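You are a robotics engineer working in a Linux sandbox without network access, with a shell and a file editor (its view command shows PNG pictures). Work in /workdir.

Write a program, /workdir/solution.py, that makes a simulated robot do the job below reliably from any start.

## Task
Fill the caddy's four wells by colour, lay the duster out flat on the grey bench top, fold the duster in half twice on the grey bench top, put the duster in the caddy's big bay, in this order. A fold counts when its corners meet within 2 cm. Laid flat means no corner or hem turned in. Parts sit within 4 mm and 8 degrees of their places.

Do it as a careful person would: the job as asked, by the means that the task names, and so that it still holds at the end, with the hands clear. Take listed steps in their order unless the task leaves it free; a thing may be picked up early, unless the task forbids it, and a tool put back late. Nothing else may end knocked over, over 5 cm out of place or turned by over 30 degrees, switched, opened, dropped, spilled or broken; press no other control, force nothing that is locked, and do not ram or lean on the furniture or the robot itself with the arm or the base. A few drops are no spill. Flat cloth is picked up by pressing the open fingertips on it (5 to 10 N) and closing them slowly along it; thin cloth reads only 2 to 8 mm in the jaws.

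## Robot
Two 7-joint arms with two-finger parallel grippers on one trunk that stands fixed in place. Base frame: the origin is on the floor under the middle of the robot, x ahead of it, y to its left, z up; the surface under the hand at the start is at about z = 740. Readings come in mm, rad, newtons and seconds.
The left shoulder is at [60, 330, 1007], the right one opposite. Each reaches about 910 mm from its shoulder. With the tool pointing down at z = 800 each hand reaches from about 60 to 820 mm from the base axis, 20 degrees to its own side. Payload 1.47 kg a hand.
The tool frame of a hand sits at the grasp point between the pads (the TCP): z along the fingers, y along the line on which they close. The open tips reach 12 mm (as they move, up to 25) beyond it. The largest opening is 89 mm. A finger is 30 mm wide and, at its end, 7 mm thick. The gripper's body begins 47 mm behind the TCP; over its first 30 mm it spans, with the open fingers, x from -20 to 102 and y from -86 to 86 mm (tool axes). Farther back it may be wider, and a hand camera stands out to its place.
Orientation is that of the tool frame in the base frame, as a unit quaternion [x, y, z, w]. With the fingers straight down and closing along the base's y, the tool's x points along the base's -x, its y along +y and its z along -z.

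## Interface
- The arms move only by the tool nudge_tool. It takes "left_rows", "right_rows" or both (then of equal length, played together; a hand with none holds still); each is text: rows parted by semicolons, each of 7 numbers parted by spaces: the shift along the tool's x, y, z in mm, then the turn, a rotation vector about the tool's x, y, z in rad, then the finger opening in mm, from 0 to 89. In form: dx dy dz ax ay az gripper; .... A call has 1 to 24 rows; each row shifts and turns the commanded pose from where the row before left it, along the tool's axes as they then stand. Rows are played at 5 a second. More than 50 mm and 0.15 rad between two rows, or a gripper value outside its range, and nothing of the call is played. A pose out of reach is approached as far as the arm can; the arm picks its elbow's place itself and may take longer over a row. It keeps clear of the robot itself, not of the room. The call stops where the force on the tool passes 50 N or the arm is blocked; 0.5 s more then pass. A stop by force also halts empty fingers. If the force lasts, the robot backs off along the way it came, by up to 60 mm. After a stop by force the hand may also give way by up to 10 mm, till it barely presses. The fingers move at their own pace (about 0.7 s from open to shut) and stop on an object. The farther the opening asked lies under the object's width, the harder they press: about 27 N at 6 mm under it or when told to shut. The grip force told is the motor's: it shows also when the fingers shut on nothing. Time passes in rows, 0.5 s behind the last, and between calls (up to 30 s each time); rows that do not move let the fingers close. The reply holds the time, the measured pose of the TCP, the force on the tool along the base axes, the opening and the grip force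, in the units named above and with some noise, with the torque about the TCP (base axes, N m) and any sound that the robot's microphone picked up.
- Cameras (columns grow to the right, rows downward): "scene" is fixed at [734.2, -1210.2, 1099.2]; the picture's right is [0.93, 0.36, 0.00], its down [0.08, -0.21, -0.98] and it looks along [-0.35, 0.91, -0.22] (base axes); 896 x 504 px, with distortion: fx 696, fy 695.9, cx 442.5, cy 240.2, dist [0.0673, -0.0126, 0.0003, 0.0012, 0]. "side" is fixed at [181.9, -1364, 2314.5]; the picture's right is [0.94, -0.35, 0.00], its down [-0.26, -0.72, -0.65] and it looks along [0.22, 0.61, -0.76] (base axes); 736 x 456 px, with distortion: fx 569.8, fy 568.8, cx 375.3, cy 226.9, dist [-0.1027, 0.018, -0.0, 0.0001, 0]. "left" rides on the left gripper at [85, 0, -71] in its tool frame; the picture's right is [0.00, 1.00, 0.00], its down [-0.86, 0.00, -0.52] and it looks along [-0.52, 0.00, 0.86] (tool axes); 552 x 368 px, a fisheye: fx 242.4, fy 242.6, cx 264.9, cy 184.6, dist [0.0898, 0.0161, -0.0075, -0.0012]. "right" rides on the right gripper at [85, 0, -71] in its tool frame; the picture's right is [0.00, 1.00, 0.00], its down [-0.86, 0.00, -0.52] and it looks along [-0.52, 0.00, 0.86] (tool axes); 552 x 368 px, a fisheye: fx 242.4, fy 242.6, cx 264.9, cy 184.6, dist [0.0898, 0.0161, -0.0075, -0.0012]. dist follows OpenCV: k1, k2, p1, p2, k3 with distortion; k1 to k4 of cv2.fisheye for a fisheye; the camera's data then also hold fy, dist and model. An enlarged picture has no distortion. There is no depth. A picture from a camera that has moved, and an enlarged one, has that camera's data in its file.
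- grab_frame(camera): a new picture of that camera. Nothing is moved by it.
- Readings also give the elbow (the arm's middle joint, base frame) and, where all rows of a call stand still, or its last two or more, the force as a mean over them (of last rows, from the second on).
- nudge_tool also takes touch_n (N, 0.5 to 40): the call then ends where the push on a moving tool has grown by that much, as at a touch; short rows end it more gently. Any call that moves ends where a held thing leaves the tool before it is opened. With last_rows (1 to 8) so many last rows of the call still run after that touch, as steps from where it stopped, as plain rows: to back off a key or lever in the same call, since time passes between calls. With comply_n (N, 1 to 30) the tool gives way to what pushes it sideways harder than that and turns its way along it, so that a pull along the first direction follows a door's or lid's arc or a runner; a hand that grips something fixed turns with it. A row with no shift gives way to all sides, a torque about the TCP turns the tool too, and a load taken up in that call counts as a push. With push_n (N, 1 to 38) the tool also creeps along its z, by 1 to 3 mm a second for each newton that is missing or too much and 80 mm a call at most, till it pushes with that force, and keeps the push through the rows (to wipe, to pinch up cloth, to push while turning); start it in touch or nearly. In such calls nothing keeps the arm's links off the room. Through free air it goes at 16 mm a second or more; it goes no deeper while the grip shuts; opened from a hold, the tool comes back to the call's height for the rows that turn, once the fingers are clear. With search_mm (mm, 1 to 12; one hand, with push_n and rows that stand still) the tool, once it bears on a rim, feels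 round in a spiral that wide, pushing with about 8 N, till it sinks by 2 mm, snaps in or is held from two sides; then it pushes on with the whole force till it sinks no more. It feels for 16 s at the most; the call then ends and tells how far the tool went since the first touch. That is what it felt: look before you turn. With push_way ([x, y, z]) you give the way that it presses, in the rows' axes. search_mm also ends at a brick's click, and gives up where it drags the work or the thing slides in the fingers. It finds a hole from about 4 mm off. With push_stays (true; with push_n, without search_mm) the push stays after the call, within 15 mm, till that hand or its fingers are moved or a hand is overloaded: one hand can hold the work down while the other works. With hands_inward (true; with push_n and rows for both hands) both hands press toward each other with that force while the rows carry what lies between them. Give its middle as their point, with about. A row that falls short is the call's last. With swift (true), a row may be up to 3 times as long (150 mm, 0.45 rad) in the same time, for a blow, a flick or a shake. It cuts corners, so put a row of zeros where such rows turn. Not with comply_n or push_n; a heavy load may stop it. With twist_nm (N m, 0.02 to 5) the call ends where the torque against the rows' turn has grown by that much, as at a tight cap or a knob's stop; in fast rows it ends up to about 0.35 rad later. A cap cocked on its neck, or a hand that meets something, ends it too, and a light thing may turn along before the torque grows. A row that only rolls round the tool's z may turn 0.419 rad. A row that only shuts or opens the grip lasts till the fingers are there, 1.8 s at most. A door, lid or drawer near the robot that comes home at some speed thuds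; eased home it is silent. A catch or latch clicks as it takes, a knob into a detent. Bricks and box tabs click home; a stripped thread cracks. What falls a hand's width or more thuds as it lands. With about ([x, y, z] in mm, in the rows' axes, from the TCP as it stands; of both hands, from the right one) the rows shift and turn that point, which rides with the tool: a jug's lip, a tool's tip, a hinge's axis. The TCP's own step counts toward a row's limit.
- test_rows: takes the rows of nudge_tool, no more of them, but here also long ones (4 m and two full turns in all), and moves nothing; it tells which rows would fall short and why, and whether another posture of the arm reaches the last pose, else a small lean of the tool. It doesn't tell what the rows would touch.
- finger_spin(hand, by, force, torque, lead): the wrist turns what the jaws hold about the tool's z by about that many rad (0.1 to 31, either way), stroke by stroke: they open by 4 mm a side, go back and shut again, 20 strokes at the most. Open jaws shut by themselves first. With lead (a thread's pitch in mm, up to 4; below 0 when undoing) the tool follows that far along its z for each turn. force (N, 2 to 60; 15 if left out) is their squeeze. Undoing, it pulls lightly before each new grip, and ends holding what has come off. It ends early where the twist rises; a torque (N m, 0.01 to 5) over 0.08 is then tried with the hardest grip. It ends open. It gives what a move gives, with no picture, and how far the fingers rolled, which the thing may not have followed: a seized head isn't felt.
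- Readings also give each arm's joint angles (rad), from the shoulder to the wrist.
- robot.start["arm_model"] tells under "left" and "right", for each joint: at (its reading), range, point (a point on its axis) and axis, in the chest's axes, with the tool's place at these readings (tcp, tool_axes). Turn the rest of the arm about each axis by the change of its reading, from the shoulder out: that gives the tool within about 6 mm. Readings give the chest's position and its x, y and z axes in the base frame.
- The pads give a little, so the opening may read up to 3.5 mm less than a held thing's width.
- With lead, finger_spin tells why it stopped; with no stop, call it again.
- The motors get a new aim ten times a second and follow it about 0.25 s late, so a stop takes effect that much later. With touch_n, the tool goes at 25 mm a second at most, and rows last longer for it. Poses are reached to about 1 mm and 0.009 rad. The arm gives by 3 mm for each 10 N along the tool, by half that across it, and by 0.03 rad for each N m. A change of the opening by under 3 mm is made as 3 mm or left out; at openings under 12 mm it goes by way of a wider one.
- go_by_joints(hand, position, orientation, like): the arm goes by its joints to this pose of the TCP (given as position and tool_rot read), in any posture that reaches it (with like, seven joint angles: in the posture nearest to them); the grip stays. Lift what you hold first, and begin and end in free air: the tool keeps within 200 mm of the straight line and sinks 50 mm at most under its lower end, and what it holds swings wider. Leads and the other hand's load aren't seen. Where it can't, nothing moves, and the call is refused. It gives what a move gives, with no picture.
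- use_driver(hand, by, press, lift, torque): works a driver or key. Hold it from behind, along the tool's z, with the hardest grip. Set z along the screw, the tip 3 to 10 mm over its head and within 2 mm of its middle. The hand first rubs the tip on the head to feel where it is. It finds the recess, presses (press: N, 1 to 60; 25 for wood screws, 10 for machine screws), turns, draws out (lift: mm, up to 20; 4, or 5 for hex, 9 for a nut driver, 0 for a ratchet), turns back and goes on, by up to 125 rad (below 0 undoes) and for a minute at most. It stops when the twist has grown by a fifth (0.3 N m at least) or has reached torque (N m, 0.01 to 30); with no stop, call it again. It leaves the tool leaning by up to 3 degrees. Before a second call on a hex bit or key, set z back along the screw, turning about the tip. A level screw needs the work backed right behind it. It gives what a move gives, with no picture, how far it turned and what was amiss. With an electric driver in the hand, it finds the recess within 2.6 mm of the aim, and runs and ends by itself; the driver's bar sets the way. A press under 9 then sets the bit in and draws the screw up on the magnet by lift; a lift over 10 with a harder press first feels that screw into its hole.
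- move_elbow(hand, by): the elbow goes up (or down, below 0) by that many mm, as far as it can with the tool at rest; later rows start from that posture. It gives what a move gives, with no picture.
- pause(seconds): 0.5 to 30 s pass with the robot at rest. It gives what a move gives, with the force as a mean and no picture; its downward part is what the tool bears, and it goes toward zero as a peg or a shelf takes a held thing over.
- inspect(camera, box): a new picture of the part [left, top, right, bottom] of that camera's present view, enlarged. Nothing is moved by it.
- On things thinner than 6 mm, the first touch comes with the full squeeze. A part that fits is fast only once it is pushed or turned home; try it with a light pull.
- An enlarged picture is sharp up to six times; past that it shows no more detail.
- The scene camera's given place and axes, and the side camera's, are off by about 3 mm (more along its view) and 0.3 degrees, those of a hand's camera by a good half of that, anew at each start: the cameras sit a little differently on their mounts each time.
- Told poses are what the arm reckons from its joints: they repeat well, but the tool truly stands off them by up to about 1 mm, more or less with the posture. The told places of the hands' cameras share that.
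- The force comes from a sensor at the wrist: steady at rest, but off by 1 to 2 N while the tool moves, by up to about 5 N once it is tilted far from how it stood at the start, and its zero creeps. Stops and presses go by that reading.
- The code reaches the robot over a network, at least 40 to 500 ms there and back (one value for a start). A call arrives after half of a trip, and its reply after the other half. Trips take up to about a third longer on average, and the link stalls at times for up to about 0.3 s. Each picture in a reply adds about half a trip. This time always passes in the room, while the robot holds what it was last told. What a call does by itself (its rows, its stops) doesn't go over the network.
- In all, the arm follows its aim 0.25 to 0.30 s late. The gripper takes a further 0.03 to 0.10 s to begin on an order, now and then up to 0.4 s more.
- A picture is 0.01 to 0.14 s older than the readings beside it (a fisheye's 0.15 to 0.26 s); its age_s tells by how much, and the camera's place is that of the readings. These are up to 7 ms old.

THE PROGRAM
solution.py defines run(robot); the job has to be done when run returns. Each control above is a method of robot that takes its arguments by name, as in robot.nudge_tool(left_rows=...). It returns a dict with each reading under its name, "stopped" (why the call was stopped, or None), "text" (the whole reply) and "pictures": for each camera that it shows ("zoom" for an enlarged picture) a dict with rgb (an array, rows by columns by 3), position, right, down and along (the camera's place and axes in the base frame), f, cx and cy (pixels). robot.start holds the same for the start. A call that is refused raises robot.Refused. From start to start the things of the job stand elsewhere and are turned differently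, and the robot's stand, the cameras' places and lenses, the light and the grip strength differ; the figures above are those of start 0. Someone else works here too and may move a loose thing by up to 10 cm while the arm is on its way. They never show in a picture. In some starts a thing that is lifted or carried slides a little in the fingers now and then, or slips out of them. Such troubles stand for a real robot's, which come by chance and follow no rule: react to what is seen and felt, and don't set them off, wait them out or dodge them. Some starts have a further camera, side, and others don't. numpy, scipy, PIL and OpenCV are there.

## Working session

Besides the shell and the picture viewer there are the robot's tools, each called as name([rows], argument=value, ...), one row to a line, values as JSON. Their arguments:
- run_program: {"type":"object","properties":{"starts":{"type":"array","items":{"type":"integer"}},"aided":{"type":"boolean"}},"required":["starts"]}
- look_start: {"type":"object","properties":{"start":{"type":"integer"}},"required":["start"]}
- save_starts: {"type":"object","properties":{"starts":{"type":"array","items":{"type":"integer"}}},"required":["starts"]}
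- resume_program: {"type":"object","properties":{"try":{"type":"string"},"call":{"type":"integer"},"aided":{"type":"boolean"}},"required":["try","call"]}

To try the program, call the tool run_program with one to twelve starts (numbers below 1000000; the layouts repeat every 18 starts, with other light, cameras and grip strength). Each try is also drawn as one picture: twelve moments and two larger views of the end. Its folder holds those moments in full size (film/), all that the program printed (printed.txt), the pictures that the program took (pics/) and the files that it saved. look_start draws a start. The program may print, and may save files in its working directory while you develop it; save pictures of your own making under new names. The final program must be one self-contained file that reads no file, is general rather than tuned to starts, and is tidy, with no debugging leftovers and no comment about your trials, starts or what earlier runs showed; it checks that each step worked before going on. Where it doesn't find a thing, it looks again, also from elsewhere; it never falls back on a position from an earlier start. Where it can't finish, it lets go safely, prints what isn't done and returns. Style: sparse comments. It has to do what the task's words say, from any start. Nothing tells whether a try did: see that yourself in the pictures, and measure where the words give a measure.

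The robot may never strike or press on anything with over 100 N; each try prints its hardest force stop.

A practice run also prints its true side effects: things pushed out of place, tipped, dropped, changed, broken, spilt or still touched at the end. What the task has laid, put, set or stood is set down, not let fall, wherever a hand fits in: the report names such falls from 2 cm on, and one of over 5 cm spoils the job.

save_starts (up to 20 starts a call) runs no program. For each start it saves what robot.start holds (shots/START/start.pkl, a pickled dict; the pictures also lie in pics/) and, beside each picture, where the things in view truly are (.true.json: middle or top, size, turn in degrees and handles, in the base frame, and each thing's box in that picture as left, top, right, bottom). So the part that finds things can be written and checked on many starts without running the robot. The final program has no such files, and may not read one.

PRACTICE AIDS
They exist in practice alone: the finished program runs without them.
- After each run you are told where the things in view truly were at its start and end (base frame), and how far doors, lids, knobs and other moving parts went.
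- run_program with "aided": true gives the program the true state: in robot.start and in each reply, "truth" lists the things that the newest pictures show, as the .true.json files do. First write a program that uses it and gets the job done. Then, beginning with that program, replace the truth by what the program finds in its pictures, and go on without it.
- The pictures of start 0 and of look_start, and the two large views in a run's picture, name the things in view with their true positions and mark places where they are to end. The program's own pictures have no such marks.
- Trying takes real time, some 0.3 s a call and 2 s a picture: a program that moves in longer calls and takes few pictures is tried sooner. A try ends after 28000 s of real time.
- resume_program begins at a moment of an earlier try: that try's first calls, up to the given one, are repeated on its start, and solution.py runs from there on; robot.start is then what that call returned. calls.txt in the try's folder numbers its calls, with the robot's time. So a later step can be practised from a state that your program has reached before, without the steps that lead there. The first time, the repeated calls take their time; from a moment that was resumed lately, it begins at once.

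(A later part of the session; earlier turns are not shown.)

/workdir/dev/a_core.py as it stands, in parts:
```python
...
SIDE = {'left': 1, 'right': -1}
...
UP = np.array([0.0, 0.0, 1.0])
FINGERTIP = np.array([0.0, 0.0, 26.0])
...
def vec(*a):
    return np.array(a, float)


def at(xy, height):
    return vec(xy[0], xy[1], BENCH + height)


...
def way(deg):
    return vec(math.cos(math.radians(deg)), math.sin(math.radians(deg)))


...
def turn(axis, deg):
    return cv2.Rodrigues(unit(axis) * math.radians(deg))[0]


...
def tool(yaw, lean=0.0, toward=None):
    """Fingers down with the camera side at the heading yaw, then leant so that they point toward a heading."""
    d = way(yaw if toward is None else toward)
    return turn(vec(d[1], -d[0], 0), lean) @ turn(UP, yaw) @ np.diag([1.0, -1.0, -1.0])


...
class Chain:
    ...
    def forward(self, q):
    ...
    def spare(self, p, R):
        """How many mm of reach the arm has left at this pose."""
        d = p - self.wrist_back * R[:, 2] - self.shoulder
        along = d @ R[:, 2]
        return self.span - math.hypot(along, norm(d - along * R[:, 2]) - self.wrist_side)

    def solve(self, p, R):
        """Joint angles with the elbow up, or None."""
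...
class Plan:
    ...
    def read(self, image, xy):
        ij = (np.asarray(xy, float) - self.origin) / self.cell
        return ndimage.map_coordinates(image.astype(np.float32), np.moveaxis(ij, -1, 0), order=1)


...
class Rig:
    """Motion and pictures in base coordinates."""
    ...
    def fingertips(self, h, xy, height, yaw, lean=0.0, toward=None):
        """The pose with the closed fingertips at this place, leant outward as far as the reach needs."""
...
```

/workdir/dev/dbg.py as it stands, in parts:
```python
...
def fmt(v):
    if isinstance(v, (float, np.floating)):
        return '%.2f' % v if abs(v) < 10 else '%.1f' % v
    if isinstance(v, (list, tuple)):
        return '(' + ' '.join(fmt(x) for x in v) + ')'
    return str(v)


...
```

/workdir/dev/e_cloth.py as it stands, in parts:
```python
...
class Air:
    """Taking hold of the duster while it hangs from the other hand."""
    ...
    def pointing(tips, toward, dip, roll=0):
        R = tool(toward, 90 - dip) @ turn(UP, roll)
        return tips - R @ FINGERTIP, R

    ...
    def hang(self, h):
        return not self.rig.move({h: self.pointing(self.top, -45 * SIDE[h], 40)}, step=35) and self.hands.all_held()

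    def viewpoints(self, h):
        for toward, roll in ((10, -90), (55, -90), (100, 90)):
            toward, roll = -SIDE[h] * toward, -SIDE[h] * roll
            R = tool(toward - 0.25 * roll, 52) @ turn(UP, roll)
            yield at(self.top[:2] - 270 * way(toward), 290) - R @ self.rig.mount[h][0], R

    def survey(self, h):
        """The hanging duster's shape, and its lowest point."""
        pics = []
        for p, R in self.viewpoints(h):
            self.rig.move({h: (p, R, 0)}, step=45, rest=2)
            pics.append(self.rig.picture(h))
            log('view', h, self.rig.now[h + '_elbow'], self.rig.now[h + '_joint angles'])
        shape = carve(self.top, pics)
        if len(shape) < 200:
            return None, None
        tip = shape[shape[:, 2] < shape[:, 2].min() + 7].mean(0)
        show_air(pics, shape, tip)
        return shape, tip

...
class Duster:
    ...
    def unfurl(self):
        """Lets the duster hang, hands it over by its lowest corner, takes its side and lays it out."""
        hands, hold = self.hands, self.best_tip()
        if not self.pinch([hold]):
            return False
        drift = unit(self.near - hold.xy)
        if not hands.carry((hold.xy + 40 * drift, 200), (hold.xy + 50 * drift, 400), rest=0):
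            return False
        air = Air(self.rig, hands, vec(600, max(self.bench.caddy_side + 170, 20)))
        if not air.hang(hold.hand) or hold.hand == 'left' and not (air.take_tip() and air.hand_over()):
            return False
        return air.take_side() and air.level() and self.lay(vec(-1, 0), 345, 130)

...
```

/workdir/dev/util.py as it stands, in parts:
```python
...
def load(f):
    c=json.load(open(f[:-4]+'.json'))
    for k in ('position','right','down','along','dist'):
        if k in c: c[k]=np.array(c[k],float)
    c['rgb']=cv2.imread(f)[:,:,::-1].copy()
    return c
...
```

```bash
cd /workdir/dev; sed -n 520,580p e_cloth.py; cat d_outline.py; cat x0.py m6.py m5.py
```

```text
        spin = wrap(heading(ahead) - heading(body))
        if not self.grip(hands.choose(hands.options('right', lambda _: middle - 33 * body, body, 68, 0, spin)), 9):
            return False
        if not hands.carry((middle, 80), (middle + 10 * body, 240), (bay + 40 * ahead, 240, spin),
                           (bay + 60 * ahead, 125), step=35, rest=2):
            return False
        if not hands.carry((bay + 45 * ahead, 85), (bay - 5 * ahead, 28), (bay - 33 * ahead, 12), step=12):
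            return False
        hands.let_go(iron=True)
        self.near = bay
        return True

    def folds(self):
        """How many times the duster lies neatly folded in half, by its outline; None if it lies any other way."""
        short, long = self.outline.size()
        filled = self.outline.share * DUSTER ** 2 / (short * long)
        log('size', short, long, filled, np.round(self.outline.rectangle()), spread_of(), truth='duster')
        if self.is_flat():
            return 0
        if filled > 0.92 and abs(short - 148) < 9 and abs(long - 296) < 15:
            return 1
        if filled > 0.88 and short > 135 and long < 168:
            return 2
        return None

    def in_bay(self):
        log('in bay', self.bench.in_bay(self.outline.rim).min(), self.outline.middle - self.bench.bay)
        return self.bench.in_bay(self.outline.rim).min() > 0

    def advance(self, step, folds):
        """Makes a step from a duster with so many folds, once more if it has stayed as it was."""
        for _ in range(3):
            if step == self.stow:
                self.bench.review()
            done = step()
            if not done and self.hands.holds:
                self.hands.set_down(self.place)
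            show(self.look(), [], step.__name__)
            if done or self.folds() != folds:
                return done
        return False

    def put_away(self):
        """Lays the duster out, folds it twice and stows it; starts afresh if a step comes out wrong."""
        for _ in range(ROUNDS):
            if not self.lay_flat():
                raise GiveUp('the duster could not be laid out flat')
            if (self.advance(self.fold_first, 0) and self.folds() == 1
                    and self.advance(self.fold_second, 1) and self.folds() == 2
                    and self.advance(self.stow, 2) and self.folds() == 2 and self.in_bay()):
                return
        raise GiveUp('the duster could not be folded neatly')


# ---------------------------------------------------------------- the duster's outline

DUSTER = 300.0


def fit_line(points):
    middle = points.mean(0)
    d = np.linalg.svd(points - middle, full_matrices=False)[2][0]
    return middle, d * np.sign(d @ (points[-1] - points[0]))


def cross(a, b):
    return a[..., 0] * b[..., 1] - a[..., 1] * b[..., 0]


class Tip:
    """A convex corner of an outline, with the straight runs that leave it."""

    def __init__(self, rim, i):
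        self.index, self.xy = i, rim[i]
        sides = [rim[(i + s * np.arange(len(rim) // 2)) % len(rim)] for s in (-1, 1)]
        lines = [fit_line(side[4:24]) for side in sides]
        self.back, self.forth = lines[0][1], lines[1][1]
        self.angle = math.degrees(math.acos(np.clip(self.back @ self.forth, -1, 1)))
        self.inward = unit(self.back + self.forth)
        self.rough = max(abs(cross(d, side[4:24] - m)).max() for side, (m, d) in zip(sides, lines))
        meet = lines[0][0] + self.back * cross(lines[1][0] - lines[0][0], self.forth) / (cross(self.back, self.forth) + 1e-9)
        self.blunt = norm(meet - self.xy)
        self.square = math.exp(-((self.angle - 88) / 19) ** 2 - (self.blunt / 14) ** 2 - (self.rough / 6) ** 2)
        self.runs = []
        for side, (m, d) in zip(sides, lines):
            astray = abs(cross(d, side[10:] - m)) > 3 + 0.05 * np.arange(len(side) - 10) * 2
            self.runs.append((2.0 * (10 + np.argmax(astray)) - 8, d))


class Site:
    """A point of the rim that a hand might take, with the ways in which the rim runs on from it."""

    def __init__(self, outline, i, tip=None):
        self.xy, self.clean, self.square = outline.rim[i], outline.clean[i], tip.square if tip else 0.0
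        self.back, self.forth = (tip.back, tip.forth) if tip else (-outline.forth[i], outline.forth[i])
        self.inward, self.sharp = outline.inward[i], bool(tip) and tip.angle < 75
        self.aside = min([norm(self.xy - t.xy) for t in outline.tips if t.angle < 112], default=110)
        shade = [outline.halo[(i + s * np.arange(10, 60)) % len(outline.rim)].mean() for s in (-1, 1)]
        self.fold = perp(self.inward) * np.sign(shade[0] - shade[1]) if tip and abs(shade[0] - shade[1]) > 0.03 else None


class Outline:
    """The duster's rim as seen from above, counter-clockwise with a point every 2 mm."""

    def __init__(self, plan, mask):
        contour = max(cv2.findContours(mask.astype(np.uint8), cv2.RETR_EXTERNAL, cv2.CHAIN_APPROX_NONE)[0], key=len)
        rim = ndimage.gaussian_filter1d(plan.xy[contour[:, 0, 1], contour[:, 0, 0]], 1.2, axis=0, mode='wrap')
        if cross(rim, np.roll(rim, -1, 0)).sum() < 0:
            rim = rim[::-1]
        rim = np.vstack([rim, rim[:1]])
        run = np.r_[0, np.cumsum(np.linalg.norm(np.diff(rim, axis=0), axis=1))]
        self.rim = rim = np.stack([np.interp(np.arange(0, run[-1], 2.0), run, c) for c in rim.T], 1)
        self.plan, self.mask = plan, ndimage.binary_fill_holes(mask)
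        self.share = self.mask.sum() * plan.cell ** 2 / DUSTER ** 2
        self.middle = plan.xy[self.mask].mean(0)
        a, b = rim - np.roll(rim, 10, 0), np.roll(rim, -10, 0) - rim
        bend = np.arctan2(cross(a, b), (a * b).sum(1))
        peaks = (bend > 0.5) & (bend == ndimage.maximum_filter1d(bend, 21, mode='wrap'))
        self.tips = [Tip(rim, i) for i in np.flatnonzero(peaks)]
        self.forth = np.array([unit(d) for d in np.roll(rim, -7, 0) - np.roll(rim, 7, 0)])
        self.inward = self.forth[:, ::-1] * (-1, 1)

    def judge(self, red, bare):
        """Rates the rim: a single flat layer darkens the bench beside it hardly at all and has no edges behind it."""
        def blur(image, where, mm):
            weight = cv2.GaussianBlur(where.astype(np.float32), (0, 0), mm / self.plan.cell)
            return cv2.GaussianBlur(image * where, (0, 0), mm / self.plan.cell) / (weight + 1e-6)
        away = ndimage.distance_transform_edt(~self.mask) * self.plan.cell
        lit = self.plan.read(blur(red, bare & (away > 20) & (away < 45), 14), self.rim - 22 * self.inward)
        beside = np.mean([self.plan.read(red, self.rim - d * self.inward) for d in (4, 5, 6, 7)], 0)
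        self.halo = ndimage.uniform_filter1d(np.clip(1 - beside / (lit + 1e-6), 0, 0.3) + (lit < 20), 9, mode='wrap')
        shade = blur(np.log(red + 8), ndimage.binary_erosion(self.mask, iterations=2), 1.6)
        steep = np.hypot(*np.gradient(shade, self.plan.cell)) > 0.011
        self.creases = steep & ndimage.binary_erosion(self.mask, iterations=4)
        self.ruffled = blur(self.creases.astype(np.float32), self.mask, 11)
        behind = self.plan.read(self.ruffled, self.rim + 16 * self.inward)
        self.clean = ndimage.uniform_filter1d(np.exp(-(self.halo / 0.105) ** 2), 19, mode='wrap') * np.exp(-behind / 0.3)

    def sites(self):
        plain = [i for i in range(0, len(self.rim), 7) if all(norm(self.rim[i] - t.xy) > 30 for t in self.tips)]
        return [Site(self, t.index, t) for t in self.tips] + [Site(self, i) for i in plain]

    def covers(self, xy):
        return self.plan.read(self.mask, np.atleast_2d(xy)) > 0.5

    def box(self):
        """The corners of the smallest rectangle round the rim."""
        return cv2.boxPoints(cv2.minAreaRect(self.rim.astype(np.float32))).astype(float)

    def size(self):
        box = self.box()
        return sorted((norm(box[1] - box[0]), norm(box[2] - box[1])))

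    def sides(self):
        """The middles of the four sides of a roughly rectangular rim, counter-clockwise."""
        n = len(self.rim)
        ends = sorted(np.linalg.norm(self.rim - c, axis=1).argmin() for c in self.box())
        return [self.rim[(a + np.arange((b - a) % n + 1)) % n] for a, b in zip(ends, ends[1:] + ends[:1])]

    def lines(self):
        return [fit_line(side[len(side) // 8:-len(side) // 8]) for side in self.sides()]

    def rectangle(self):
        """The lengths of the four straightened sides, and how far the rim falls short of their corners."""
        if min(map(len, self.sides())) < 16:
            return [0.0] * 4, [DUSTER] * 4
        lines = self.lines()
        corners = [m + d * cross(n - m, e) / (cross(d, e) + 1e-9) for (m, d), (n, e) in zip(lines, lines[1:] + lines[:1])]
        return ([norm(a - b) for a, b in zip(corners, corners[1:] + corners[:1])],
                [np.linalg.norm(self.rim - c, axis=1).min() for c in corners])


def find_duster(pic, near, level=0.0):
    """The duster's outline in a picture from above, and whether all of it shows."""
    plan = Plan(near, 360, 1.5, level + 1)
    seen = ndimage.binary_opening(plan.take(pic, pic['masks']['orange']) > 0.5)
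    patches = blobs(ndimage.binary_closing(seen, iterations=2), 1500)
    if not patches:
        return None, False
    sat = plan.take(pic, pic['hsv'][1])
    mask = max(patches, key=lambda b: np.maximum(sat[b[0]] - 0.55, 0).sum())[0]
    open_view = plan.take(pic, ~finger_mask(pic)) > 0.5
    open_view[[0, -1]] = open_view[:, [0, -1]] = False
    outline = Outline(plan, mask)
    outline.judge(plan.take(pic, pic['rgb'][..., 0]), plan.take(pic, pic['masks']['pale']) > 0.9)
    return outline, np.count_nonzero(ndimage.binary_dilation(mask, iterations=3) & ~open_view) < 12


def carve(top, pics):
    """Points, 4 mm apart, of the space that the duster takes up as it hangs from a place."""
    points = top + np.moveaxis(np.mgrid[-140:141:4, -140:141:4, -440:-90:4], 0, -1)
    votes = np.zeros(points.shape[:3], int)
    for pic in pics:
        hue, sat, val = pic['hsv']
        cloth = ndimage.binary_closing((hue > 0) & (hue < 28) & (sat > 0.36) & (val > 0.14), iterations=2)
        verdict = np.where(ndimage.binary_fill_holes(cloth), 1, np.where(finger_mask(pic), 0, -9))
        votes += ndimage.map_coordinates(verdict, np.moveaxis(project(pic, points)[..., ::-1], -1, 0), order=0)
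    labels, count = ndimage.label(votes >= 2, np.ones((3, 3, 3)))
    return points[labels == 1 + np.bincount(labels.ravel())[1:].argmax()] if count else np.zeros((0, 3))


def setup(robot):
    rig = _DBG['rig'] = Rig(Spy(robot))
    rig.opening = {h: min(89, rig.width(h)) for h in HANDS}
    rig.robot.grab_frame(camera='scene')
    T = _DBG['truth']
    bx, by = T['grey bench top']['top'][:2]
    b = Bench(rig)
    top = max([T[n]['centre'][1] for n in ('polish jar', 'dust brush', 'swab tube', 'screen spray') if n in T] + [-999])
    b.bay, b.ahead, b.front, b.caddy_side = vec(bx - 147, by - 345), vec(1, 0), bx - 340, max(by - 245, top + 25)
    b.wells = {c: b.bay + (130, y) for c, y in zip(THINGS, (-66.5, -16.5, 24.5, 72.4))}
    d = Duster(rig, b)
    d.near = vec(*T['duster']['centre'][:2])
    return rig, d


def corners(rig, h='left'):
    rig.robot.grab_frame(camera=h)
    return np.array(_DBG['truth']['duster']['own_corners'])


def run(robot):
    rig, d = setup(robot)
    for h in HANDS:
        rig.swing(h, *rig.parked(h)[:2])
    for _ in range(1):
        d.look()
        if not d.unfurl() and d.hands.holds:
            d.hands.set_down(d.place)
    show(d.look(), [], 'end')


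def run(robot):
    rig = _DBG['rig'] = Rig(Spy(robot))
    bench = Bench(rig)
    rig.swing('left', *rig.parked('left')[:2])
    rig.swing('right', at((490, -250), 340), tool(0, 31))
    bench.locate()
    bench.locate_front()
    w = Wells(rig, bench)
    print(w.fill())
    log('wells done', bench.review())
    d = Duster(rig, bench)
    try:
        d.put_away()
    except GiveUp as e:
        print(e)
    log('end', bench.review())
    rig.move({h: rig.parked(h) for h in HANDS})
```

```bash
cd /workdir/dev; cat dbg.py; cat rows.py
```

```text
import time as _time
_T0 = _time.time()
_DBG = dict(rig=None, truth={})
np.set_printoptions(precision=1, suppress=True, linewidth=200)


def fmt(v):
    if isinstance(v, (float, np.floating)):
        return '%.2f' % v if abs(v) < 10 else '%.1f' % v
    if isinstance(v, (list, tuple)):
        return '(' + ' '.join(fmt(x) for x in v) + ')'
    return str(v)


def log(*a, truth=None):
    rig = _DBG['rig']
    a = [fmt(v) for v in a]
    t = _DBG['truth'].get(truth)
    if t:
        a += ['| TRUE', ' '.join('%d,%d,%d' % tuple(c) for c in t.get('own_corners') or [t['centre']]), t.get('lies_open') or t.get('tilt')]
    with open('log.txt', 'a') as f:
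        print('[%d %.0fs %.0fw]' % (_DBG['n'], rig.now.get('time', 0) if rig else 0, _time.time() - _T0), *a, file=f)


class Spy:
    def __init__(self, robot):
        self._r = robot
        self.start, self.Refused = robot.start, robot.Refused
        _DBG['n'] = 0
        if robot.start.get('time', 1) != 0:
            import pickle
            self.start = dict(robot.pause(seconds=0.5))
            self.start['arm_model'] = robot.start.get('arm_model') or pickle.load(open('/workdir/shots/0/start.pkl', 'rb'))['arm_model']
            self.start['pictures'] = {h: robot.grab_frame(camera=h)['pictures'][h] for h in HANDS}
        self._note(robot.start)

    def _note(self, r):
        for t in r.get('truth', []):
            _DBG['truth'][t['name']] = t

    def __getattr__(self, name):
        def call(**kw):
            r = getattr(self._r, name)(**kw)
            _DBG['n'] += 1
            self._note(r)
            if r.get('pictures'):
                with open('pics.txt', 'a') as f:
                    import glob, json
                    rig = _DBG['rig']
                    print(json.dumps(dict(n=_DBG['n'], file=sorted(glob.glob('pics/*.png'))[-1], cam=kw.get('camera'), truth=r.get('truth'),
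                                          now={k: v for k, v in (rig.now if rig else {}).items() if k.endswith(('position', 'rot', 'width'))})), file=f)
            extra = [l for l in r['text'].split('\n') if not l.startswith(('time', 'left_', 'right_', 'chest', 'left joints', 'right joints', 'taken')) and 'times; it has' not in l and 'stops so far' not in l]
            extra = [l for l in extra if 'as much as was asked' not in l]
            text = ' / '.join(extra)[:260]
            if text and text not in _DBG.setdefault('said', set()):
                _DBG['said'].add(text)
                log('   !', name, text)
            return r
        return call


def show(o, holds=(), tag=''):
    _DBG['k'] = _DBG.get('k', 0) + 1
    pic, plan = _DBG['pic'], Plan(o.middle, 230, 1.15, 1.0)
    im = np.dstack([plan.take(pic, pic['rgb'][..., c]) for c in (2, 1, 0)]).astype(np.uint8)[::-1, ::-1].copy()

    def px(xy):
        ij = (np.asarray(xy[:2]) - plan.origin) / plan.cell
        return int(plan.shape[1] - 1 - ij[1]), int(plan.shape[0] - 1 - ij[0])
    for p, d, c in zip(o.rim[::3], o.inward[::3], o.clean[::3]):
        if c > 0.25:
            cv2.line(im, px(p - 9 * d), px(p - (9 + 14 * c) * d), (0, 170, 0) if c > 0.6 else (0, 200, 220), 2)
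    for k in holds:
        c = way(k.yaw + 90)
        for s in (-1, 1):
            m = k.xy + s * (k.opening / 2 + 3) * c
            cv2.line(im, px(m - 15 * perp(c)), px(m + 15 * perp(c)), (255, 0, 0) if k.hand == 'left' else (255, 255, 0), 5)
    for i, c in enumerate(_DBG['truth'].get('duster', {}).get('own_corners', [])):
        cv2.circle(im, px(c), 4, (0, 0, 0), -1)
        cv2.putText(im, 'ABCD'[i], px(np.array(c[:2]) - (0, 5)), 0, 0.7, (0, 0, 0), 2)
    cv2.putText(im, '%.2f %s' % (o.share, tag), (4, 392), 0, 0.85, (160, 0, 0), 2)
    cv2.imwrite('v%02d_%d.png' % (_DBG['k'], _DBG['n']), im)
    log('>>', tag)


def snap(tag, holds, size=230, level=False):
    rig = _DBG['rig']
    if 'scene' not in _DBG:
        _DBG['scene'] = rig.robot.start['pictures'].get('scene') or rig.robot.grab_frame(camera='scene')['pictures']['scene']
    sc = _DBG['scene']
    c = np.mean([rig.pose(k.hand)[0] for k in holds], 0)
    c[2] = c[2] + 90 if level else (c[2] + BENCH) / 2 + 20
    u = project(sc, c)
    r = sc['f'] * size / norm(c - sc['position'])
    box = np.clip(np.r_[u - r, u + r], 0, [896, 504, 896, 504]).astype(int).tolist()
    im = rig.robot.inspect(camera='scene', box=box)['pictures']['zoom']['rgb']
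    _DBG['k'] = _DBG.get('k', 0) + 1
    cv2.imwrite('v%02d_%d_%s.png' % (_DBG['k'], _DBG['n'], tag), im[..., ::-1])
    log(tag, truth='duster')


_sort_colours = sort_colours


def sort_colours(pic, grey):
    _DBG['pic'] = pic
    return _sort_colours(pic, grey)


def spread_of():
    c = np.array(_DBG['truth'].get('duster', {}).get('own_corners', np.zeros((4, 3))))
    return sorted(round(norm(a - b)) for a, b in itertools.combinations(c, 2))


def show_air(pics, shape, tip):
    ims = []
    for pic in pics:
        top = np.r_[shape[:, :2].mean(0), BENCH + 380]
        side = perp(unit((top - pic['position'])[:2]))
        z, u = np.mgrid[230:-250:-1.2, 150:-150:-1.2]
        uv = project(pic, top + u[..., None] * np.r_[side, 0] + z[..., None] * UP).astype(np.float32)
        im = pic['rgb'][..., ::-1].copy()
        cv2.circle(im, tuple(int(v) for v in project(pic, tip)), 3, (255, 0, 0), -1)
        for c in _DBG['truth'].get('duster', {}).get('own_corners', []):
            cv2.circle(im, tuple(int(v) for v in project(pic, c)), 2, (0, 0, 0), -1)
        ims.append(cv2.remap(im, uv[..., 0], uv[..., 1], cv2.INTER_LINEAR))
    _DBG['k'] = _DBG.get('k', 0) + 1
    cv2.imwrite('v%02d_%d_air.png' % (_DBG['k'], _DBG['n']), np.hstack(ims))
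    log('tip', tip, truth='duster')
import sys,glob,cv2,numpy as np,os,re
# rows.py cell maxcols pattern-exclude run dirs...   (jaw readings of the pinch that followed are written in)
cell,cols,ex=int(sys.argv[1]),int(sys.argv[2]),sys.argv[3]
rows=[]
for r in sys.argv[4:]:
    L=open(r+'/log.txt').read().split('\n'); info={}; cur=None
    for l in L:
        if '] >> ' in l: cur=int(l.split()[0][1:]); info[cur]=[l.split('>> ')[1],'']
        elif cur and '] pinched' in l: info[cur][1]+=' '.join('%.1f'%float(v) for v in re.search(r'\((.*)\)',l)[1].split())+' '
        elif cur and 'carry failed' in l: info[cur][1]+='X'
    fs=sorted(glob.glob(r+'/v*.png'),key=lambda f:int(os.path.basename(f)[1:].split('_')[0]))
    num=lambda f:int(re.split('[_.]',os.path.basename(f))[1])
    fs=[f for f in fs if not re.search(ex,os.path.basename(f)+' '+info.get(num(f),[''])[0])]
    for k in range(0,len(fs),cols):
        c=np.zeros((cell,cols*cell,3),np.uint8)
        for j,f in enumerate(fs[k:k+cols]):
            a=cv2.imread(f); s=cell/max(a.shape[:2]); a=cv2.resize(a,None,fx=s,fy=s,interpolation=cv2.INTER_AREA)[:cell,:cell]
            cv2.putText(a,r.split('start')[-1]+':%d'%num(f),(2,12),0,0.42,(0,255,255),1)
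            cv2.putText(a,info.get(num(f),['',''])[1],(cell-66,12),0,0.42,(0,0,255),1)
            c[:a.shape[0],j*cell:j*cell+a.shape[1]]=a
        rows.append(c)
cv2.imwrite('/workdir/v/a.png',np.vstack(rows))
```

```bash
cd /workdir/dev; cat a_core.py dbg.py b_see.py c_wells.py d_outline.py e_cloth.py > /tmp/all.py; cat > t13.py <<'EOF'
exec(open('/tmp/all.py').read())
import pickle
class R: pass
r=R(); r.start=pickle.load(open('/workdir/shots/0/start.pkl','rb'))
rig=Rig(r)
for y in (20,120,220):
  air=Air(rig,None,vec(600,y))
  for h in ('right','left'):
    for toward,roll in ((10,-90),(10,90),(55,-90),(55,90),(55,0),(55,180),(100,90),(100,-90),(100,0),(10,0)):
        t,ro=-SIDE[h]*toward,-SIDE[h]*roll
        Rm=tool(t-0.25*ro*(abs(ro)<100),52 if abs(ro)==90 else (80 if ro==0 else 50))@turn(UP,ro)
        p=at(air.top[:2]-270*way(t),290)-Rm@rig.mount[h][0]
        q=rig.chain[h].solve(p,Rm)
        print(y,h,toward,roll,np.round(p),None if q is None else (np.round(q,1),np.round(rig.chain[h].forward(q)[2][3])), 'cam along',np.round(Rm@rig.mount[h][3],2))
  print()
EOF
python3 t13.py | head -42
```

```text
20 right 10 -90 [426. -69. 986.] (array([ 0.1, -0.4,  0.3,  2.8, -1. , -0.3, -0.6]), array([ -10., -323., 1296.])) cam along [ 0.8 -0.1 -0.5]
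20 right 10 90 [407.  44. 987.] None cam along [ 0.8  0.4 -0.5]
20 right 55 -90 [ 540. -166.  986.] None cam along [ 0.7  0.6 -0.5]
20 right 55 90 [ 447. -100.  987.] (array([ 1. , -0.4, -0.2,  2.8,  1. , -0.3,  0.7]), array([  34., -389., 1298.])) cam along [ 0.3  0.8 -0.5]
20 right 55 0 [ 476. -156.  934.] (array([-0. , -0.1,  0.1,  2.7,  2.1,  1.1, -2.7]), array([  79., -328., 1304.])) cam along [ 0.4  0.6 -0.7]
20 right 55 180 [ 508. -113. 1050.] (array([ 0.3, -0.3,  0. ,  2.4,  1.1,  0.5,  1.7]), array([  17., -342., 1301.])) cam along [ 0.6  0.8 -0.1]
20 right 100 90 [ 576. -173.  987.] (array([-0. ,  0.1,  0.1,  2.1,  1.1,  1.1, -0.4]), array([ 143., -332., 1293.])) cam along [-0.4  0.8 -0.5]
20 right 100 -90 [ 689. -154.  986.] None cam along [ 0.1  0.8 -0.5]
20 right 100 0 [ 637. -192.  934.] (array([-0.2,  0.8,  0.1,  1.4,  1.2,  1.7, -2.3]), array([ 303., -386., 1169.])) cam along [-0.1  0.7 -0.7]
20 right 10 0 [388. -17. 934.] (array([ 1.2, -0.1, -0.1,  2.7, -2. ,  1.1,  2.7]), array([  72., -307., 1303.])) cam along [ 0.7  0.1 -0.7]
20 left 10 -90 [426. 108. 987.] (array([ 0.3, -0.4, -0. ,  2.8, -1.2, -0.3, -0.6]), array([ -14.,  352., 1294.])) cam along [ 0.8  0.1 -0.5]
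20 left 10 90 [406.  -4. 987.] None cam along [ 0.8 -0.4 -0.5]
20 left 55 -90 [540. 205. 987.] None cam along [ 0.7 -0.6 -0.5]
20 left 55 90 [446. 140. 987.] (array([ 0.7, -0.4, -0. ,  2.6,  1.8, -0.1, -0.2]), array([   2.,  379., 1295.])) cam along [ 0.3 -0.8 -0.5]
20 left 55 0 [476. 197. 935.] (array([-0.2, -0.1,  0. ,  2.7,  1.9,  1.2, -2.6]), array([  81.,  331., 1304.])) cam along [ 0.4 -0.6 -0.7]
20 left 55 180 [ 507.  153. 1050.] (array([ 0.2, -0.4,  0. ,  2.4,  1.1,  0.6,  1.7]), array([   4.,  339., 1299.])) cam along [ 0.6 -0.8 -0.1]
20 left 100 90 [576. 214. 987.] (array([-0.1,  0.1,  0. ,  2.1,  1. ,  1.1, -0.4]), array([ 145.,  339., 1292.])) cam along [-0.4 -0.8 -0.5]
20 left 100 -90 [688. 194. 987.] None cam along [ 0.1 -0.8 -0.5]
20 left 100 0 [638. 232. 935.] (array([-0.3,  0.9,  0.1,  1.3,  1.1,  1.8, -2.3]), array([ 304.,  403., 1161.])) cam along [-0.1 -0.7 -0.7]
20 left 10 0 [388.  58. 935.] (array([ 1.1, -0.2, -0. ,  2.8, -2.1,  1.1,  2.7]), array([  57.,  340., 1304.])) cam along [ 0.7 -0.1 -0.7]

120 right 10 -90 [426.  31. 986.] (array([ 0.7, -0.2, -0. ,  2.4, -1.7,  0.1,  0.2]), array([  64., -329., 1305.])) cam along [ 0.8 -0.1 -0.5]
120 right 10 90 [407. 144. 987.] None cam along [ 0.8  0.4 -0.5]
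120 right 55 -90 [540. -66. 986.] None cam along [ 0.7  0.6 -0.5]
120 right 55 90 [447.   0. 987.] (array([ 0.8, -0.1,  0.2,  2.5,  1.2, -0.3,  0.6]), array([  67., -308., 1304.])) cam along [ 0.3  0.8 -0.5]
120 right 55 0 [476. -56. 934.] (array([ 0.3, -0. ,  0.1,  2.7,  2.4,  1. , -2.8]), array([  95., -315., 1302.])) cam along [ 0.4  0.6 -0.7]
120 right 55 180 [ 508.  -13. 1050.] (array([ 0.6, -0.2,  0. ,  2.3,  1. ,  0.3,  1.9]), array([  59., -328., 1305.])) cam along [ 0.6  0.8 -0.1]
120 right 100 90 [576. -73. 987.] (array([ 0.2,  0.1,  0.1,  2. ,  1.2,  0.9, -0.3]), array([ 150., -311., 1290.])) cam along [-0.4  0.8 -0.5]
120 right 100 -90 [689. -54. 986.] None cam along [ 0.1  0.8 -0.5]
120 right 100 0 [637. -92. 934.] (array([-0.1,  0.8,  0.1,  1.5,  1.3,  1.6, -2.3]), array([ 304., -344., 1178.])) cam along [-0.1  0.7 -0.7]
120 right 10 0 [388.  83. 934.] (array([ 1.4,  0.2, -0.1,  2.4, -1.9,  1.2,  2.6]), array([  86., -233., 1287.])) cam along [ 0.7  0.1 -0.7]
120 left 10 -90 [426. 208. 987.] (array([ 0.6, -0.8, -0.5,  3. ,  0. , -0. , -2. ]), array([ -67.,  453., 1246.])) cam along [ 0.8  0.1 -0.5]
120 left 10 90 [406.  96. 987.] None cam along [ 0.8 -0.4 -0.5]
120 left 55 -90 [540. 305. 987.] None cam along [ 0.7 -0.6 -0.5]
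120 left 55 90 [446. 240. 987.] (array([ 0.3, -0.7,  0. ,  2.9,  1.3,  0.3,  0.1]), array([ -75.,  365., 1270.])) cam along [ 0.3 -0.8 -0.5]
120 left 55 0 [476. 297. 935.] (array([-0.5, -0. ,  0. ,  2.6,  1.6,  1.4, -2.6]), array([ 103.,  352., 1301.])) cam along [ 0.4 -0.6 -0.7]
120 left 55 180 [ 507.  253. 1050.] (array([-0.1, -0.4,  0. ,  2.4,  1. ,  0.9,  1.5]), array([   1.,  321., 1298.])) cam along [ 0.6 -0.8 -0.1]
120 left 100 90 [576. 314. 987.] (array([-0.4,  0.2,  0. ,  1.9,  0.9,  1.3, -0.5]), array([ 160.,  365., 1285.])) cam along [-0.4 -0.8 -0.5]
120 left 100 -90 [688. 294. 987.] None cam along [ 0.1 -0.8 -0.5]
120 left 100 0 [638. 332. 935.] (array([-0.5,  1. ,  0.1,  1.1,  1. ,  1.9, -2.2]), array([ 307.,  447., 1124.])) cam along [-0.1 -0.7 -0.7]
120 left 10 0 [388. 158. 935.] None cam along [ 0.7 -0.1 -0.7]
```

```bash
cd /workdir/dev; cat > t13.py <<'EOF'
exec(open('/tmp/all.py').read())
import pickle
class R: pass
r=R(); r.start=pickle.load(open('/workdir/shots/0/start.pkl','rb'))
rig=Rig(r)
print(rig.chain['left'].lo,rig.chain['left'].hi,rig.chain['left'].span,rig.chain['left'].wrist_back)
def sh(tag,h,p,Rm):
    q=rig.chain[h].solve(p,Rm)
    print(tag,h,np.round(p),None if q is None else (fmt(q.tolist()),np.round(rig.chain[h].forward(q)[2][3])),round(rig.chain[h].spare(p,Rm)))
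for y in (20,130):
  top=at((610,y),600)
  for h in ('right','left'):
    Rm=tool(-45*SIDE[h]+180,55,-45*SIDE[h]); sh('hang',h,top-Rm@FINGERTIP,Rm)
    for toward in (10,55,100):
        t=-SIDE[h]*toward
        Rm=tool(t+180,50,t)
        sh('view%d'%toward,h,at(top[:2]-270*way(t),330)-Rm@rig.mount[h][0],Rm)
        sh('take%d'%toward,h,at(top[:2],210 if h=='right' else 330)-Rm@FINGERTIP,Rm)
    sh('level',h,*rig.fingertips(h,top[:2]+(-40,SIDE[h]*140),360,90*SIDE[h],-25))
    sh('edge',h,*rig.fingertips(h,vec(260,y+SIDE[h]*140),240,90*SIDE[h],-25))
    sh('end',h,*rig.fingertips(h,vec(790,y+SIDE[h]*140),0,90*SIDE[h],-25))
EOF
python3 t13.py
```

```text
[-3.1 -2.  -3.1 -0.1 -3.1 -1.7 -3.1] [3.1 2.1 3.1 3.2 3.1 3.1 3.1] 648.8264219143311 246.757718714558
hang right [ 595.    5. 1355.] ('(0.47 0.05 0.03 1.32 0.32 0.85 2.76)', array([ 120., -298., 1297.])) 69
view10 right [ 451.   -9. 1090.] ('(0.85 -0.34 -0.03 2.33 -0.95 0.61 -1.85)', array([  29., -368., 1301.])) 296
take10 right [590.  17. 967.] ('(0.65 0.22 -0.07 2.02 -1.35 0.31 -1.52)', array([ 155., -263., 1281.])) 234
view55 right [ 518. -113. 1090.] ('(0.28 -0.34 0.03 2.33 0.95 0.61 1.85)', array([  14., -342., 1301.])) 295
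take55 right [599.   4. 967.] ('(0.49 0.22 0.07 2.02 1.35 0.31 1.52)', array([ 161., -273., 1281.])) 234
view100 right [ 639. -139. 1090.] ('(-0.02 0.50 0.04 1.23 0.84 1.59 1.35)', array([ 246., -332., 1239.])) 62
take100 right [613.   0. 967.] ('(0.24 0.53 0.05 1.52 0.94 1.18 1.26)', array([ 247., -282., 1233.])) 109
level right [ 570. -131. 1129.] ('(0.19 0.16 0.00 1.47 0.43 1.45 1.72)', array([ 155., -312., 1288.])) 92
edge right [ 260. -131. 1009.] ('(0.50 -0.93 -0.00 2.73 0.41 1.16 1.94)', array([-119., -429., 1223.])) 394
end right [ 787. -132.  770.] ('(0.14 1.17 0.04 0.88 0.52 0.95 1.41)', array([ 347., -288., 1073.])) 20
hang left [ 595.   35. 1355.] ('(0.38 -0.01 0.03 1.39 0.40 0.87 2.66)', array([ 105.,  310., 1300.])) 80
view10 left [ 450.   48. 1090.] ('(0.77 -0.45 -0.04 2.43 -0.91 0.56 -1.94)', array([   5.,  386., 1294.])) 322
take10 left [ 590.   23. 1087.] ('(0.59 -0.01 -0.04 2.05 -0.84 0.39 -2.09)', array([ 102.,  304., 1301.])) 221
view55 left [ 517.  153. 1090.] ('(0.17 -0.37 0.03 2.34 0.96 0.71 1.77)', array([   3.,  338., 1299.])) 300
take55 left [ 599.   36. 1087.] ('(0.39 0.01 0.04 2.00 0.91 0.51 1.94)', array([ 110.,  307., 1300.])) 211
view100 left [ 638.  180. 1090.] ('(-0.09 0.50 0.04 1.22 0.83 1.65 1.31)', array([ 247.,  345., 1239.])) 60
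take100 left [ 613.   40. 1087.] ('(0.16 0.43 0.04 1.36 0.87 1.41 1.42)', array([ 227.,  300., 1252.])) 81
level left [ 570.  171. 1129.] ('(0.11 0.13 0.00 1.49 0.44 1.48 1.65)', array([ 150.,  320., 1290.])) 96
edge left [ 260.  171. 1009.] ('(0.33 -1.00 -0.01 2.75 0.42 1.28 1.79)', array([-147.,  400., 1208.])) 399
end left [788. 172. 770.] ('(0.08 1.18 0.03 0.85 0.49 1.03 1.40)', array([ 350.,  304., 1070.])) 17
hang right [ 595.  115. 1355.] None 27
view10 right [ 451.  101. 1090.] ('(1.03 -0.04 -0.03 2.01 -0.97 0.75 -1.72)', array([  82., -297., 1302.])) 215
take10 right [590. 127. 967.] ('(0.83 0.43 -0.07 1.73 -1.15 0.47 -1.61)', array([ 178., -207., 1251.])) 158
view55 right [ 518.   -3. 1090.] ('(0.55 -0.18 0.04 2.22 0.85 0.39 2.09)', array([  58., -329., 1305.])) 264
take55 right [599. 114. 967.] ('(0.67 0.41 0.06 1.81 1.16 0.17 1.82)', array([ 187., -225., 1255.])) 179
view100 right [ 639.  -29. 1090.] ('(0.17 0.54 0.04 1.18 0.86 1.44 1.47)', array([ 253., -295., 1230.])) 55
take100 right [613. 110. 967.] ('(0.41 0.68 0.06 1.32 0.94 1.08 1.42)', array([ 264., -237., 1203.])) 75
level right [ 570.  -21. 1129.] ('(0.39 0.27 0.00 1.32 0.41 1.38 1.92)', array([ 180., -281., 1275.])) 70
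edge right [ 260.  -21. 1009.] ('(0.85 -0.63 0.01 2.60 0.38 0.87 2.23)', array([ -27., -428., 1274.])) 355
end right [785. -23. 771.] ('(0.29 1.22 0.04 0.85 0.58 0.79 1.46)', array([ 340., -245., 1059.])) 18
hang left [ 595.  145. 1355.] ('(0.13 -0.12 0.03 1.48 0.60 1.01 2.40)', array([  78.,  326., 1304.])) 96
view10 left [ 450.  158. 1090.] ('(0.54 -0.71 -0.09 2.66 -0.70 0.42 -2.34)', array([ -67.,  411., 1263.])) 379
take10 left [ 590.  133. 1087.] ('(0.40 -0.18 -0.06 2.27 -0.63 0.22 -2.43)', array([  60.,  333., 1305.])) 272
view55 left [ 517.  263. 1090.] ('(-0.17 -0.37 0.02 2.31 0.97 1.00 1.56)', array([   3.,  319., 1299.])) 291
take55 left [ 599.  146. 1087.] ('(0.14 -0.09 0.03 2.08 0.98 0.71 1.73)', array([  85.,  325., 1304.])) 232
view100 left [ 638.  290. 1090.] ('(-0.28 0.60 0.04 1.06 0.79 1.83 1.22)', array([ 260.,  385., 1220.])) 40
take100 left [ 613.  150. 1087.] ('(-0.04 0.39 0.03 1.39 0.84 1.57 1.30)', array([ 221.,  334., 1258.])) 86
level left [ 570.  281. 1129.] ('(-0.11 0.14 -0.00 1.46 0.43 1.59 1.46)', array([ 152.,  340., 1290.])) 92
edge left [ 260.  281. 1009.] ('(-0.23 -1.00 -0.03 2.70 0.40 1.55 1.30)', array([-153.,  282., 1209.])) 387
end left [788. 281. 770.] ('(-0.07 1.17 0.03 0.86 0.48 1.09 1.27)', array([ 350.,  349., 1074.])) 18
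```

```bash
cd /workdir/dev; cat > t13.py <<'EOF'
exec(open('/tmp/all.py').read())
import pickle
class R: pass
r=R(); r.start=pickle.load(open('/workdir/shots/0/start.pkl','rb'))
rig=Rig(r)
def sh(tag,h,p,Rm):
    q=rig.chain[h].solve(p,Rm)
    print(tag,h,np.round(p),None if q is None else (fmt(q.tolist()),np.round(rig.chain[h].forward(q)[2][3])),round(rig.chain[h].spare(p,Rm)))
for y in (20,100):
  top=at((590,y),600)
  for h in ('right','left'):
    sh('hang',h,*Air.pointing(top,-45*SIDE[h],35))
    for toward in (5,50,95):
        t=-SIDE[h]*toward
        Rm=tool(t,72)
        sh('view%d'%toward,h,at(top[:2]-260*way(t),470)-Rm@rig.mount[h][0],Rm)
EOF
python3 t13.py
```

```text
hang right [ 575.    5. 1355.] ('(0.52 -0.01 -0.00 1.40 0.30 0.83 -0.37)', array([ 103., -306., 1300.])) 80
view5 right [ 371.    2. 1108.] ('(1.15 -0.46 0.05 2.49 -1.45 1.01 1.93)', array([  24., -405., 1293.])) 358
view50 right [ 448. -148. 1108.] ('(0.49 -0.73 -0.14 2.68 1.56 0.43 -1.82)', array([ -74., -411., 1260.])) 424
view95 right [ 608. -199. 1108.] ('(-0.24 0.39 0.05 1.53 1.16 1.70 -1.99)', array([ 216., -365., 1258.])) 116
hang left [ 575.   35. 1355.] ('(0.44 -0.08 -0.01 1.47 0.38 0.86 -0.46)', array([  87.,  317., 1303.])) 92
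view5 left [ 371.   39. 1108.] ('(1.04 -0.62 0.08 2.61 -1.44 0.93 1.87)', array([  -7.,  437., 1276.])) 392
view50 left [ 449.  188. 1108.] ('(0.24 -0.76 -0.11 2.71 1.46 0.65 -1.79)', array([ -97.,  374., 1256.])) 423
view95 left [ 609.  239. 1108.] ('(-0.31 0.43 0.05 1.47 1.13 1.77 -2.00)', array([ 222.,  379., 1252.])) 105
hang right [ 575.   85. 1355.] ('(0.65 0.16 0.00 1.20 0.15 0.83 -0.18)', array([ 138., -271., 1288.])) 52
view5 right [ 371.   82. 1108.] ('(1.29 -0.19 -0.00 2.25 -1.45 1.11 1.97)', array([  59., -333., 1305.])) 288
view50 right [ 448.  -68. 1108.] ('(0.93 -0.57 -0.25 2.51 2.00 0.12 -2.18)', array([   2., -430., 1281.])) 405
view95 right [ 608. -119. 1108.] ('(-0.08 0.35 0.06 1.59 1.22 1.56 -1.96)', array([ 211., -340., 1263.])) 127
hang left [ 575.  115. 1355.] ('(0.27 -0.16 -0.02 1.54 0.53 0.95 -0.66)', array([  64.,  330., 1305.])) 106
view5 left [ 371.  119. 1108.] ('(0.70 -0.96 0.14 2.83 -1.33 0.62 1.65)', array([-105.,  459., 1218.])) 453
view50 left [ 449.  268. 1108.] ('(-0.22 -0.70 -0.09 2.66 1.36 1.06 -1.85)', array([ -86.,  302., 1264.])) 405
view95 left [ 609.  319. 1108.] ('(-0.45 0.54 0.06 1.31 1.08 1.92 -2.00)', array([ 237.,  412., 1232.])) 77
```

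```bash
cd /workdir/dev; python3 - <<'EOF'
s=open('e_cloth.py').read()
old=s[s.index("    def viewpoints(self, h):"):s.index("    def survey(self, h):")]
new='''    def viewpoints(self, h):
        for toward in -SIDE[h] * vec(95, 50, 5):
            R = tool(toward, 72)
            yield at(self.top[:2] - 260 * way(toward), 470) - R @ self.rig.mount[h][0], R

'''
s=s.replace(old,new)
s=s.replace("self.pointing(self.top, -45 * SIDE[h], 40)","self.pointing(self.top, -45 * SIDE[h], 35)")
s=s.replace("vec(600, max(self.bench.caddy_side + 170, 20))","vec(590, max(self.bench.caddy_side + 170, 20))")
open('e_cloth.py','w').write(s)
EOF
./mk.sh a_core.py dbg.py b_see.py c_wells.py d_outline.py e_cloth.py x0.py m6.py; python3 lint.py
```

```text
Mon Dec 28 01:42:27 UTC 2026
never used Wells
never used locate_front
never used fill
never used put_away
```

run_program(starts=[0,3,10,13], aided=true)

```text
start 0: the program ran to its end; ended at 26 s after 12 calls; force stops 0; side effects: none; picture: runs/023_start0/film.png
truly, at the start (base frame, mm): screen spray middle [337.0, -456.0, 800.0], turned 122.0 degrees; swab tube middle [368.0, -121.0, 789.0], turned -180.0 degrees; dust brush middle [317.0, -123.0, 790.0], turned -99.0 degrees; polish jar middle [344.0, -540.0, 768.0], turned 64.0 degrees; duster middle [518.0, 184.0, 758.0], its own corners [[518.0, 269.0, 756.0], [561.0, 202.0, 741.0], [414.0, 86.0, 741.0], [501.0, 249.0, 751.0]], 25% lying open; grey bench top top [635.0, -30.0, 740.0], turned -90.0 degrees; caddy's big bay top [488.0, -375.0, 744.0], turned -90.0 degrees; cleaning caddy middle [520.0, -375.0, 755.0], turned -90.0 degrees; scrap tray middle [475.0, -748.0, 752.0], turned 0.0 degrees
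truly, at the end (base frame, mm): screen spray middle [337.0, -456.0, 800.0], turned 122.0 degrees; swab tube middle [368.0, -121.0, 789.0], turned -180.0 degrees; dust brush middle [317.0, -123.0, 790.0], turned -99.0 degrees; polish jar middle [344.0, -540.0, 768.0], turned 64.0 degrees; duster middle [517.0, 182.0, 757.0], its own corners [[520.0, 269.0, 758.0], [561.0, 202.0, 741.0], [418.0, 85.0, 741.0], [499.0, 249.0, 748.0]], 25% lying open; grey bench top top [635.0, -30.0, 740.0], turned -90.0 degrees; caddy's big bay top [488.0, -375.0, 744.0], turned -90.0 degrees; cleaning caddy middle [520.0, -375.0, 755.0], turned -90.0 degrees

start 3: the program ran to its end; ended at 93 s after 45 calls; force stops 0; side effects: none; picture: runs/023_start3/film.png
truly, at the start (base frame, mm): screen spray middle [540.0, -475.0, 800.0], turned -111.0 degrees; swab tube middle [541.0, -168.0, 789.0], turned 96.0 degrees; dust brush middle [439.0, -160.0, 790.0], turned -111.0 degrees; polish jar middle [446.0, -286.0, 768.0], turned -95.0 degrees; duster middle [620.0, 327.0, 763.0], its own corners [[626.0, 426.0, 746.0], [672.0, 351.0, 743.0], [528.0, 239.0, 741.0], [592.0, 375.0, 781.0]], 17% lying open; grey bench top top [735.0, 20.0, 740.0], turned -90.0 degrees; caddy's big bay top [588.0, -325.0, 744.0], turned -90.0 degrees; cleaning caddy middle [620.0, -325.0, 755.0], turned -90.0 degrees
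truly, at the end (base frame, mm): screen spray middle [540.0, -475.0, 800.0], turned -111.0 degrees; swab tube middle [541.0, -168.0, 789.0], turned 96.0 degrees; dust brush middle [439.0, -160.0, 790.0], turned -111.0 degrees; polish jar middle [446.0, -286.0, 768.0], turned -95.0 degrees; duster middle [671.0, 132.0, 744.0], its own corners [[681.0, -47.0, 744.0], [512.0, 68.0, 741.0], [637.0, 328.0, 743.0], [626.0, 148.0, 741.0]], 66% lying open; grey bench top top [735.0, 20.0, 740.0], turned -90.0 degrees; caddy's big bay top [588.0, -325.0, 744.0], turned -90.0 degrees; cleaning caddy middle [620.0, -325.0, 755.0], turned -90.0 degrees

start 10: the program ran to its end; ended at 26 s after 12 calls; force stops 0; side effects: none; picture: runs/023_start10/film.png
truly, at the start (base frame, mm): screen spray middle [465.0, -185.0, 800.0], turned 169.0 degrees; swab tube middle [502.0, -354.0, 789.0], turned -119.0 degrees; dust brush middle [549.0, -124.0, 790.0], turned -59.0 degrees; polish jar middle [514.0, -554.0, 768.0], turned -10.0 degrees; duster middle [594.0, 250.0, 761.0], its own corners [[607.0, 351.0, 741.0], [644.0, 279.0, 748.0], [522.0, 130.0, 741.0], [567.0, 310.0, 741.0]], 25% lying open; grey bench top top [785.0, -30.0, 740.0], turned -90.0 degrees; caddy's big bay top [638.0, -375.0, 744.0], turned -90.0 degrees
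truly, at the end (base frame, mm): screen spray middle [465.0, -185.0, 800.0], turned 169.0 degrees; swab tube middle [502.0, -354.0, 789.0], turned -119.0 degrees; dust brush middle [549.0, -124.0, 790.0], turned -59.0 degrees; polish jar middle [514.0, -554.0, 768.0], turned -10.0 degrees; duster middle [587.0, 245.0, 760.0], its own corners [[609.0, 348.0, 741.0], [642.0, 280.0, 749.0], [516.0, 122.0, 741.0], [555.0, 306.0, 741.0]], 27% lying open; grey bench top top [785.0, -30.0, 740.0], turned -90.0 degrees; caddy's big bay top [638.0, -375.0, 744.0], turned -90.0 degrees; cleaning caddy middle [670.0, -375.0, 755.0], turned -90.0 degrees

start 13: the program ran to its end; ended at 109 s after 59 calls; force stops 0; side effects: none; picture: runs/023_start13/film.png
truly, at the start (base frame, mm): screen spray middle [589.0, -520.0, 800.0], turned 28.0 degrees; swab tube middle [632.0, -117.0, 789.0], turned -12.0 degrees; dust brush middle [565.0, -237.0, 790.0], turned -67.0 degrees; polish jar middle [535.0, -336.0, 768.0], turned -91.0 degrees; duster middle [706.0, 189.0, 761.0], its own corners [[664.0, 274.0, 741.0], [744.0, 245.0, 750.0], [690.0, 51.0, 741.0], [653.0, 231.0, 741.0]], 25% lying open; grey bench top top [835.0, -30.0, 740.0], turned -90.0 degrees; caddy's big bay top [688.0, -375.0, 744.0], turned -90.0 degrees
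truly, at the end (base frame, mm): screen spray middle [589.0, -520.0, 800.0], turned 28.0 degrees; swab tube middle [632.0, -117.0, 789.0], turned -12.0 degrees; dust brush middle [565.0, -237.0, 790.0], turned -67.0 degrees; polish jar middle [535.0, -336.0, 768.0], turned -91.0 degrees; duster middle [572.0, 135.0, 751.0], its own corners [[548.0, -11.0, 745.0], [469.0, 47.0, 738.0], [553.0, 276.0, 741.0], [563.0, 214.0, 744.0]], 44% lying open; grey bench top top [835.0, -30.0, 740.0], turned -90.0 degrees; caddy's big bay top [688.0, -375.0, 744.0], turned -90.0 degrees
```

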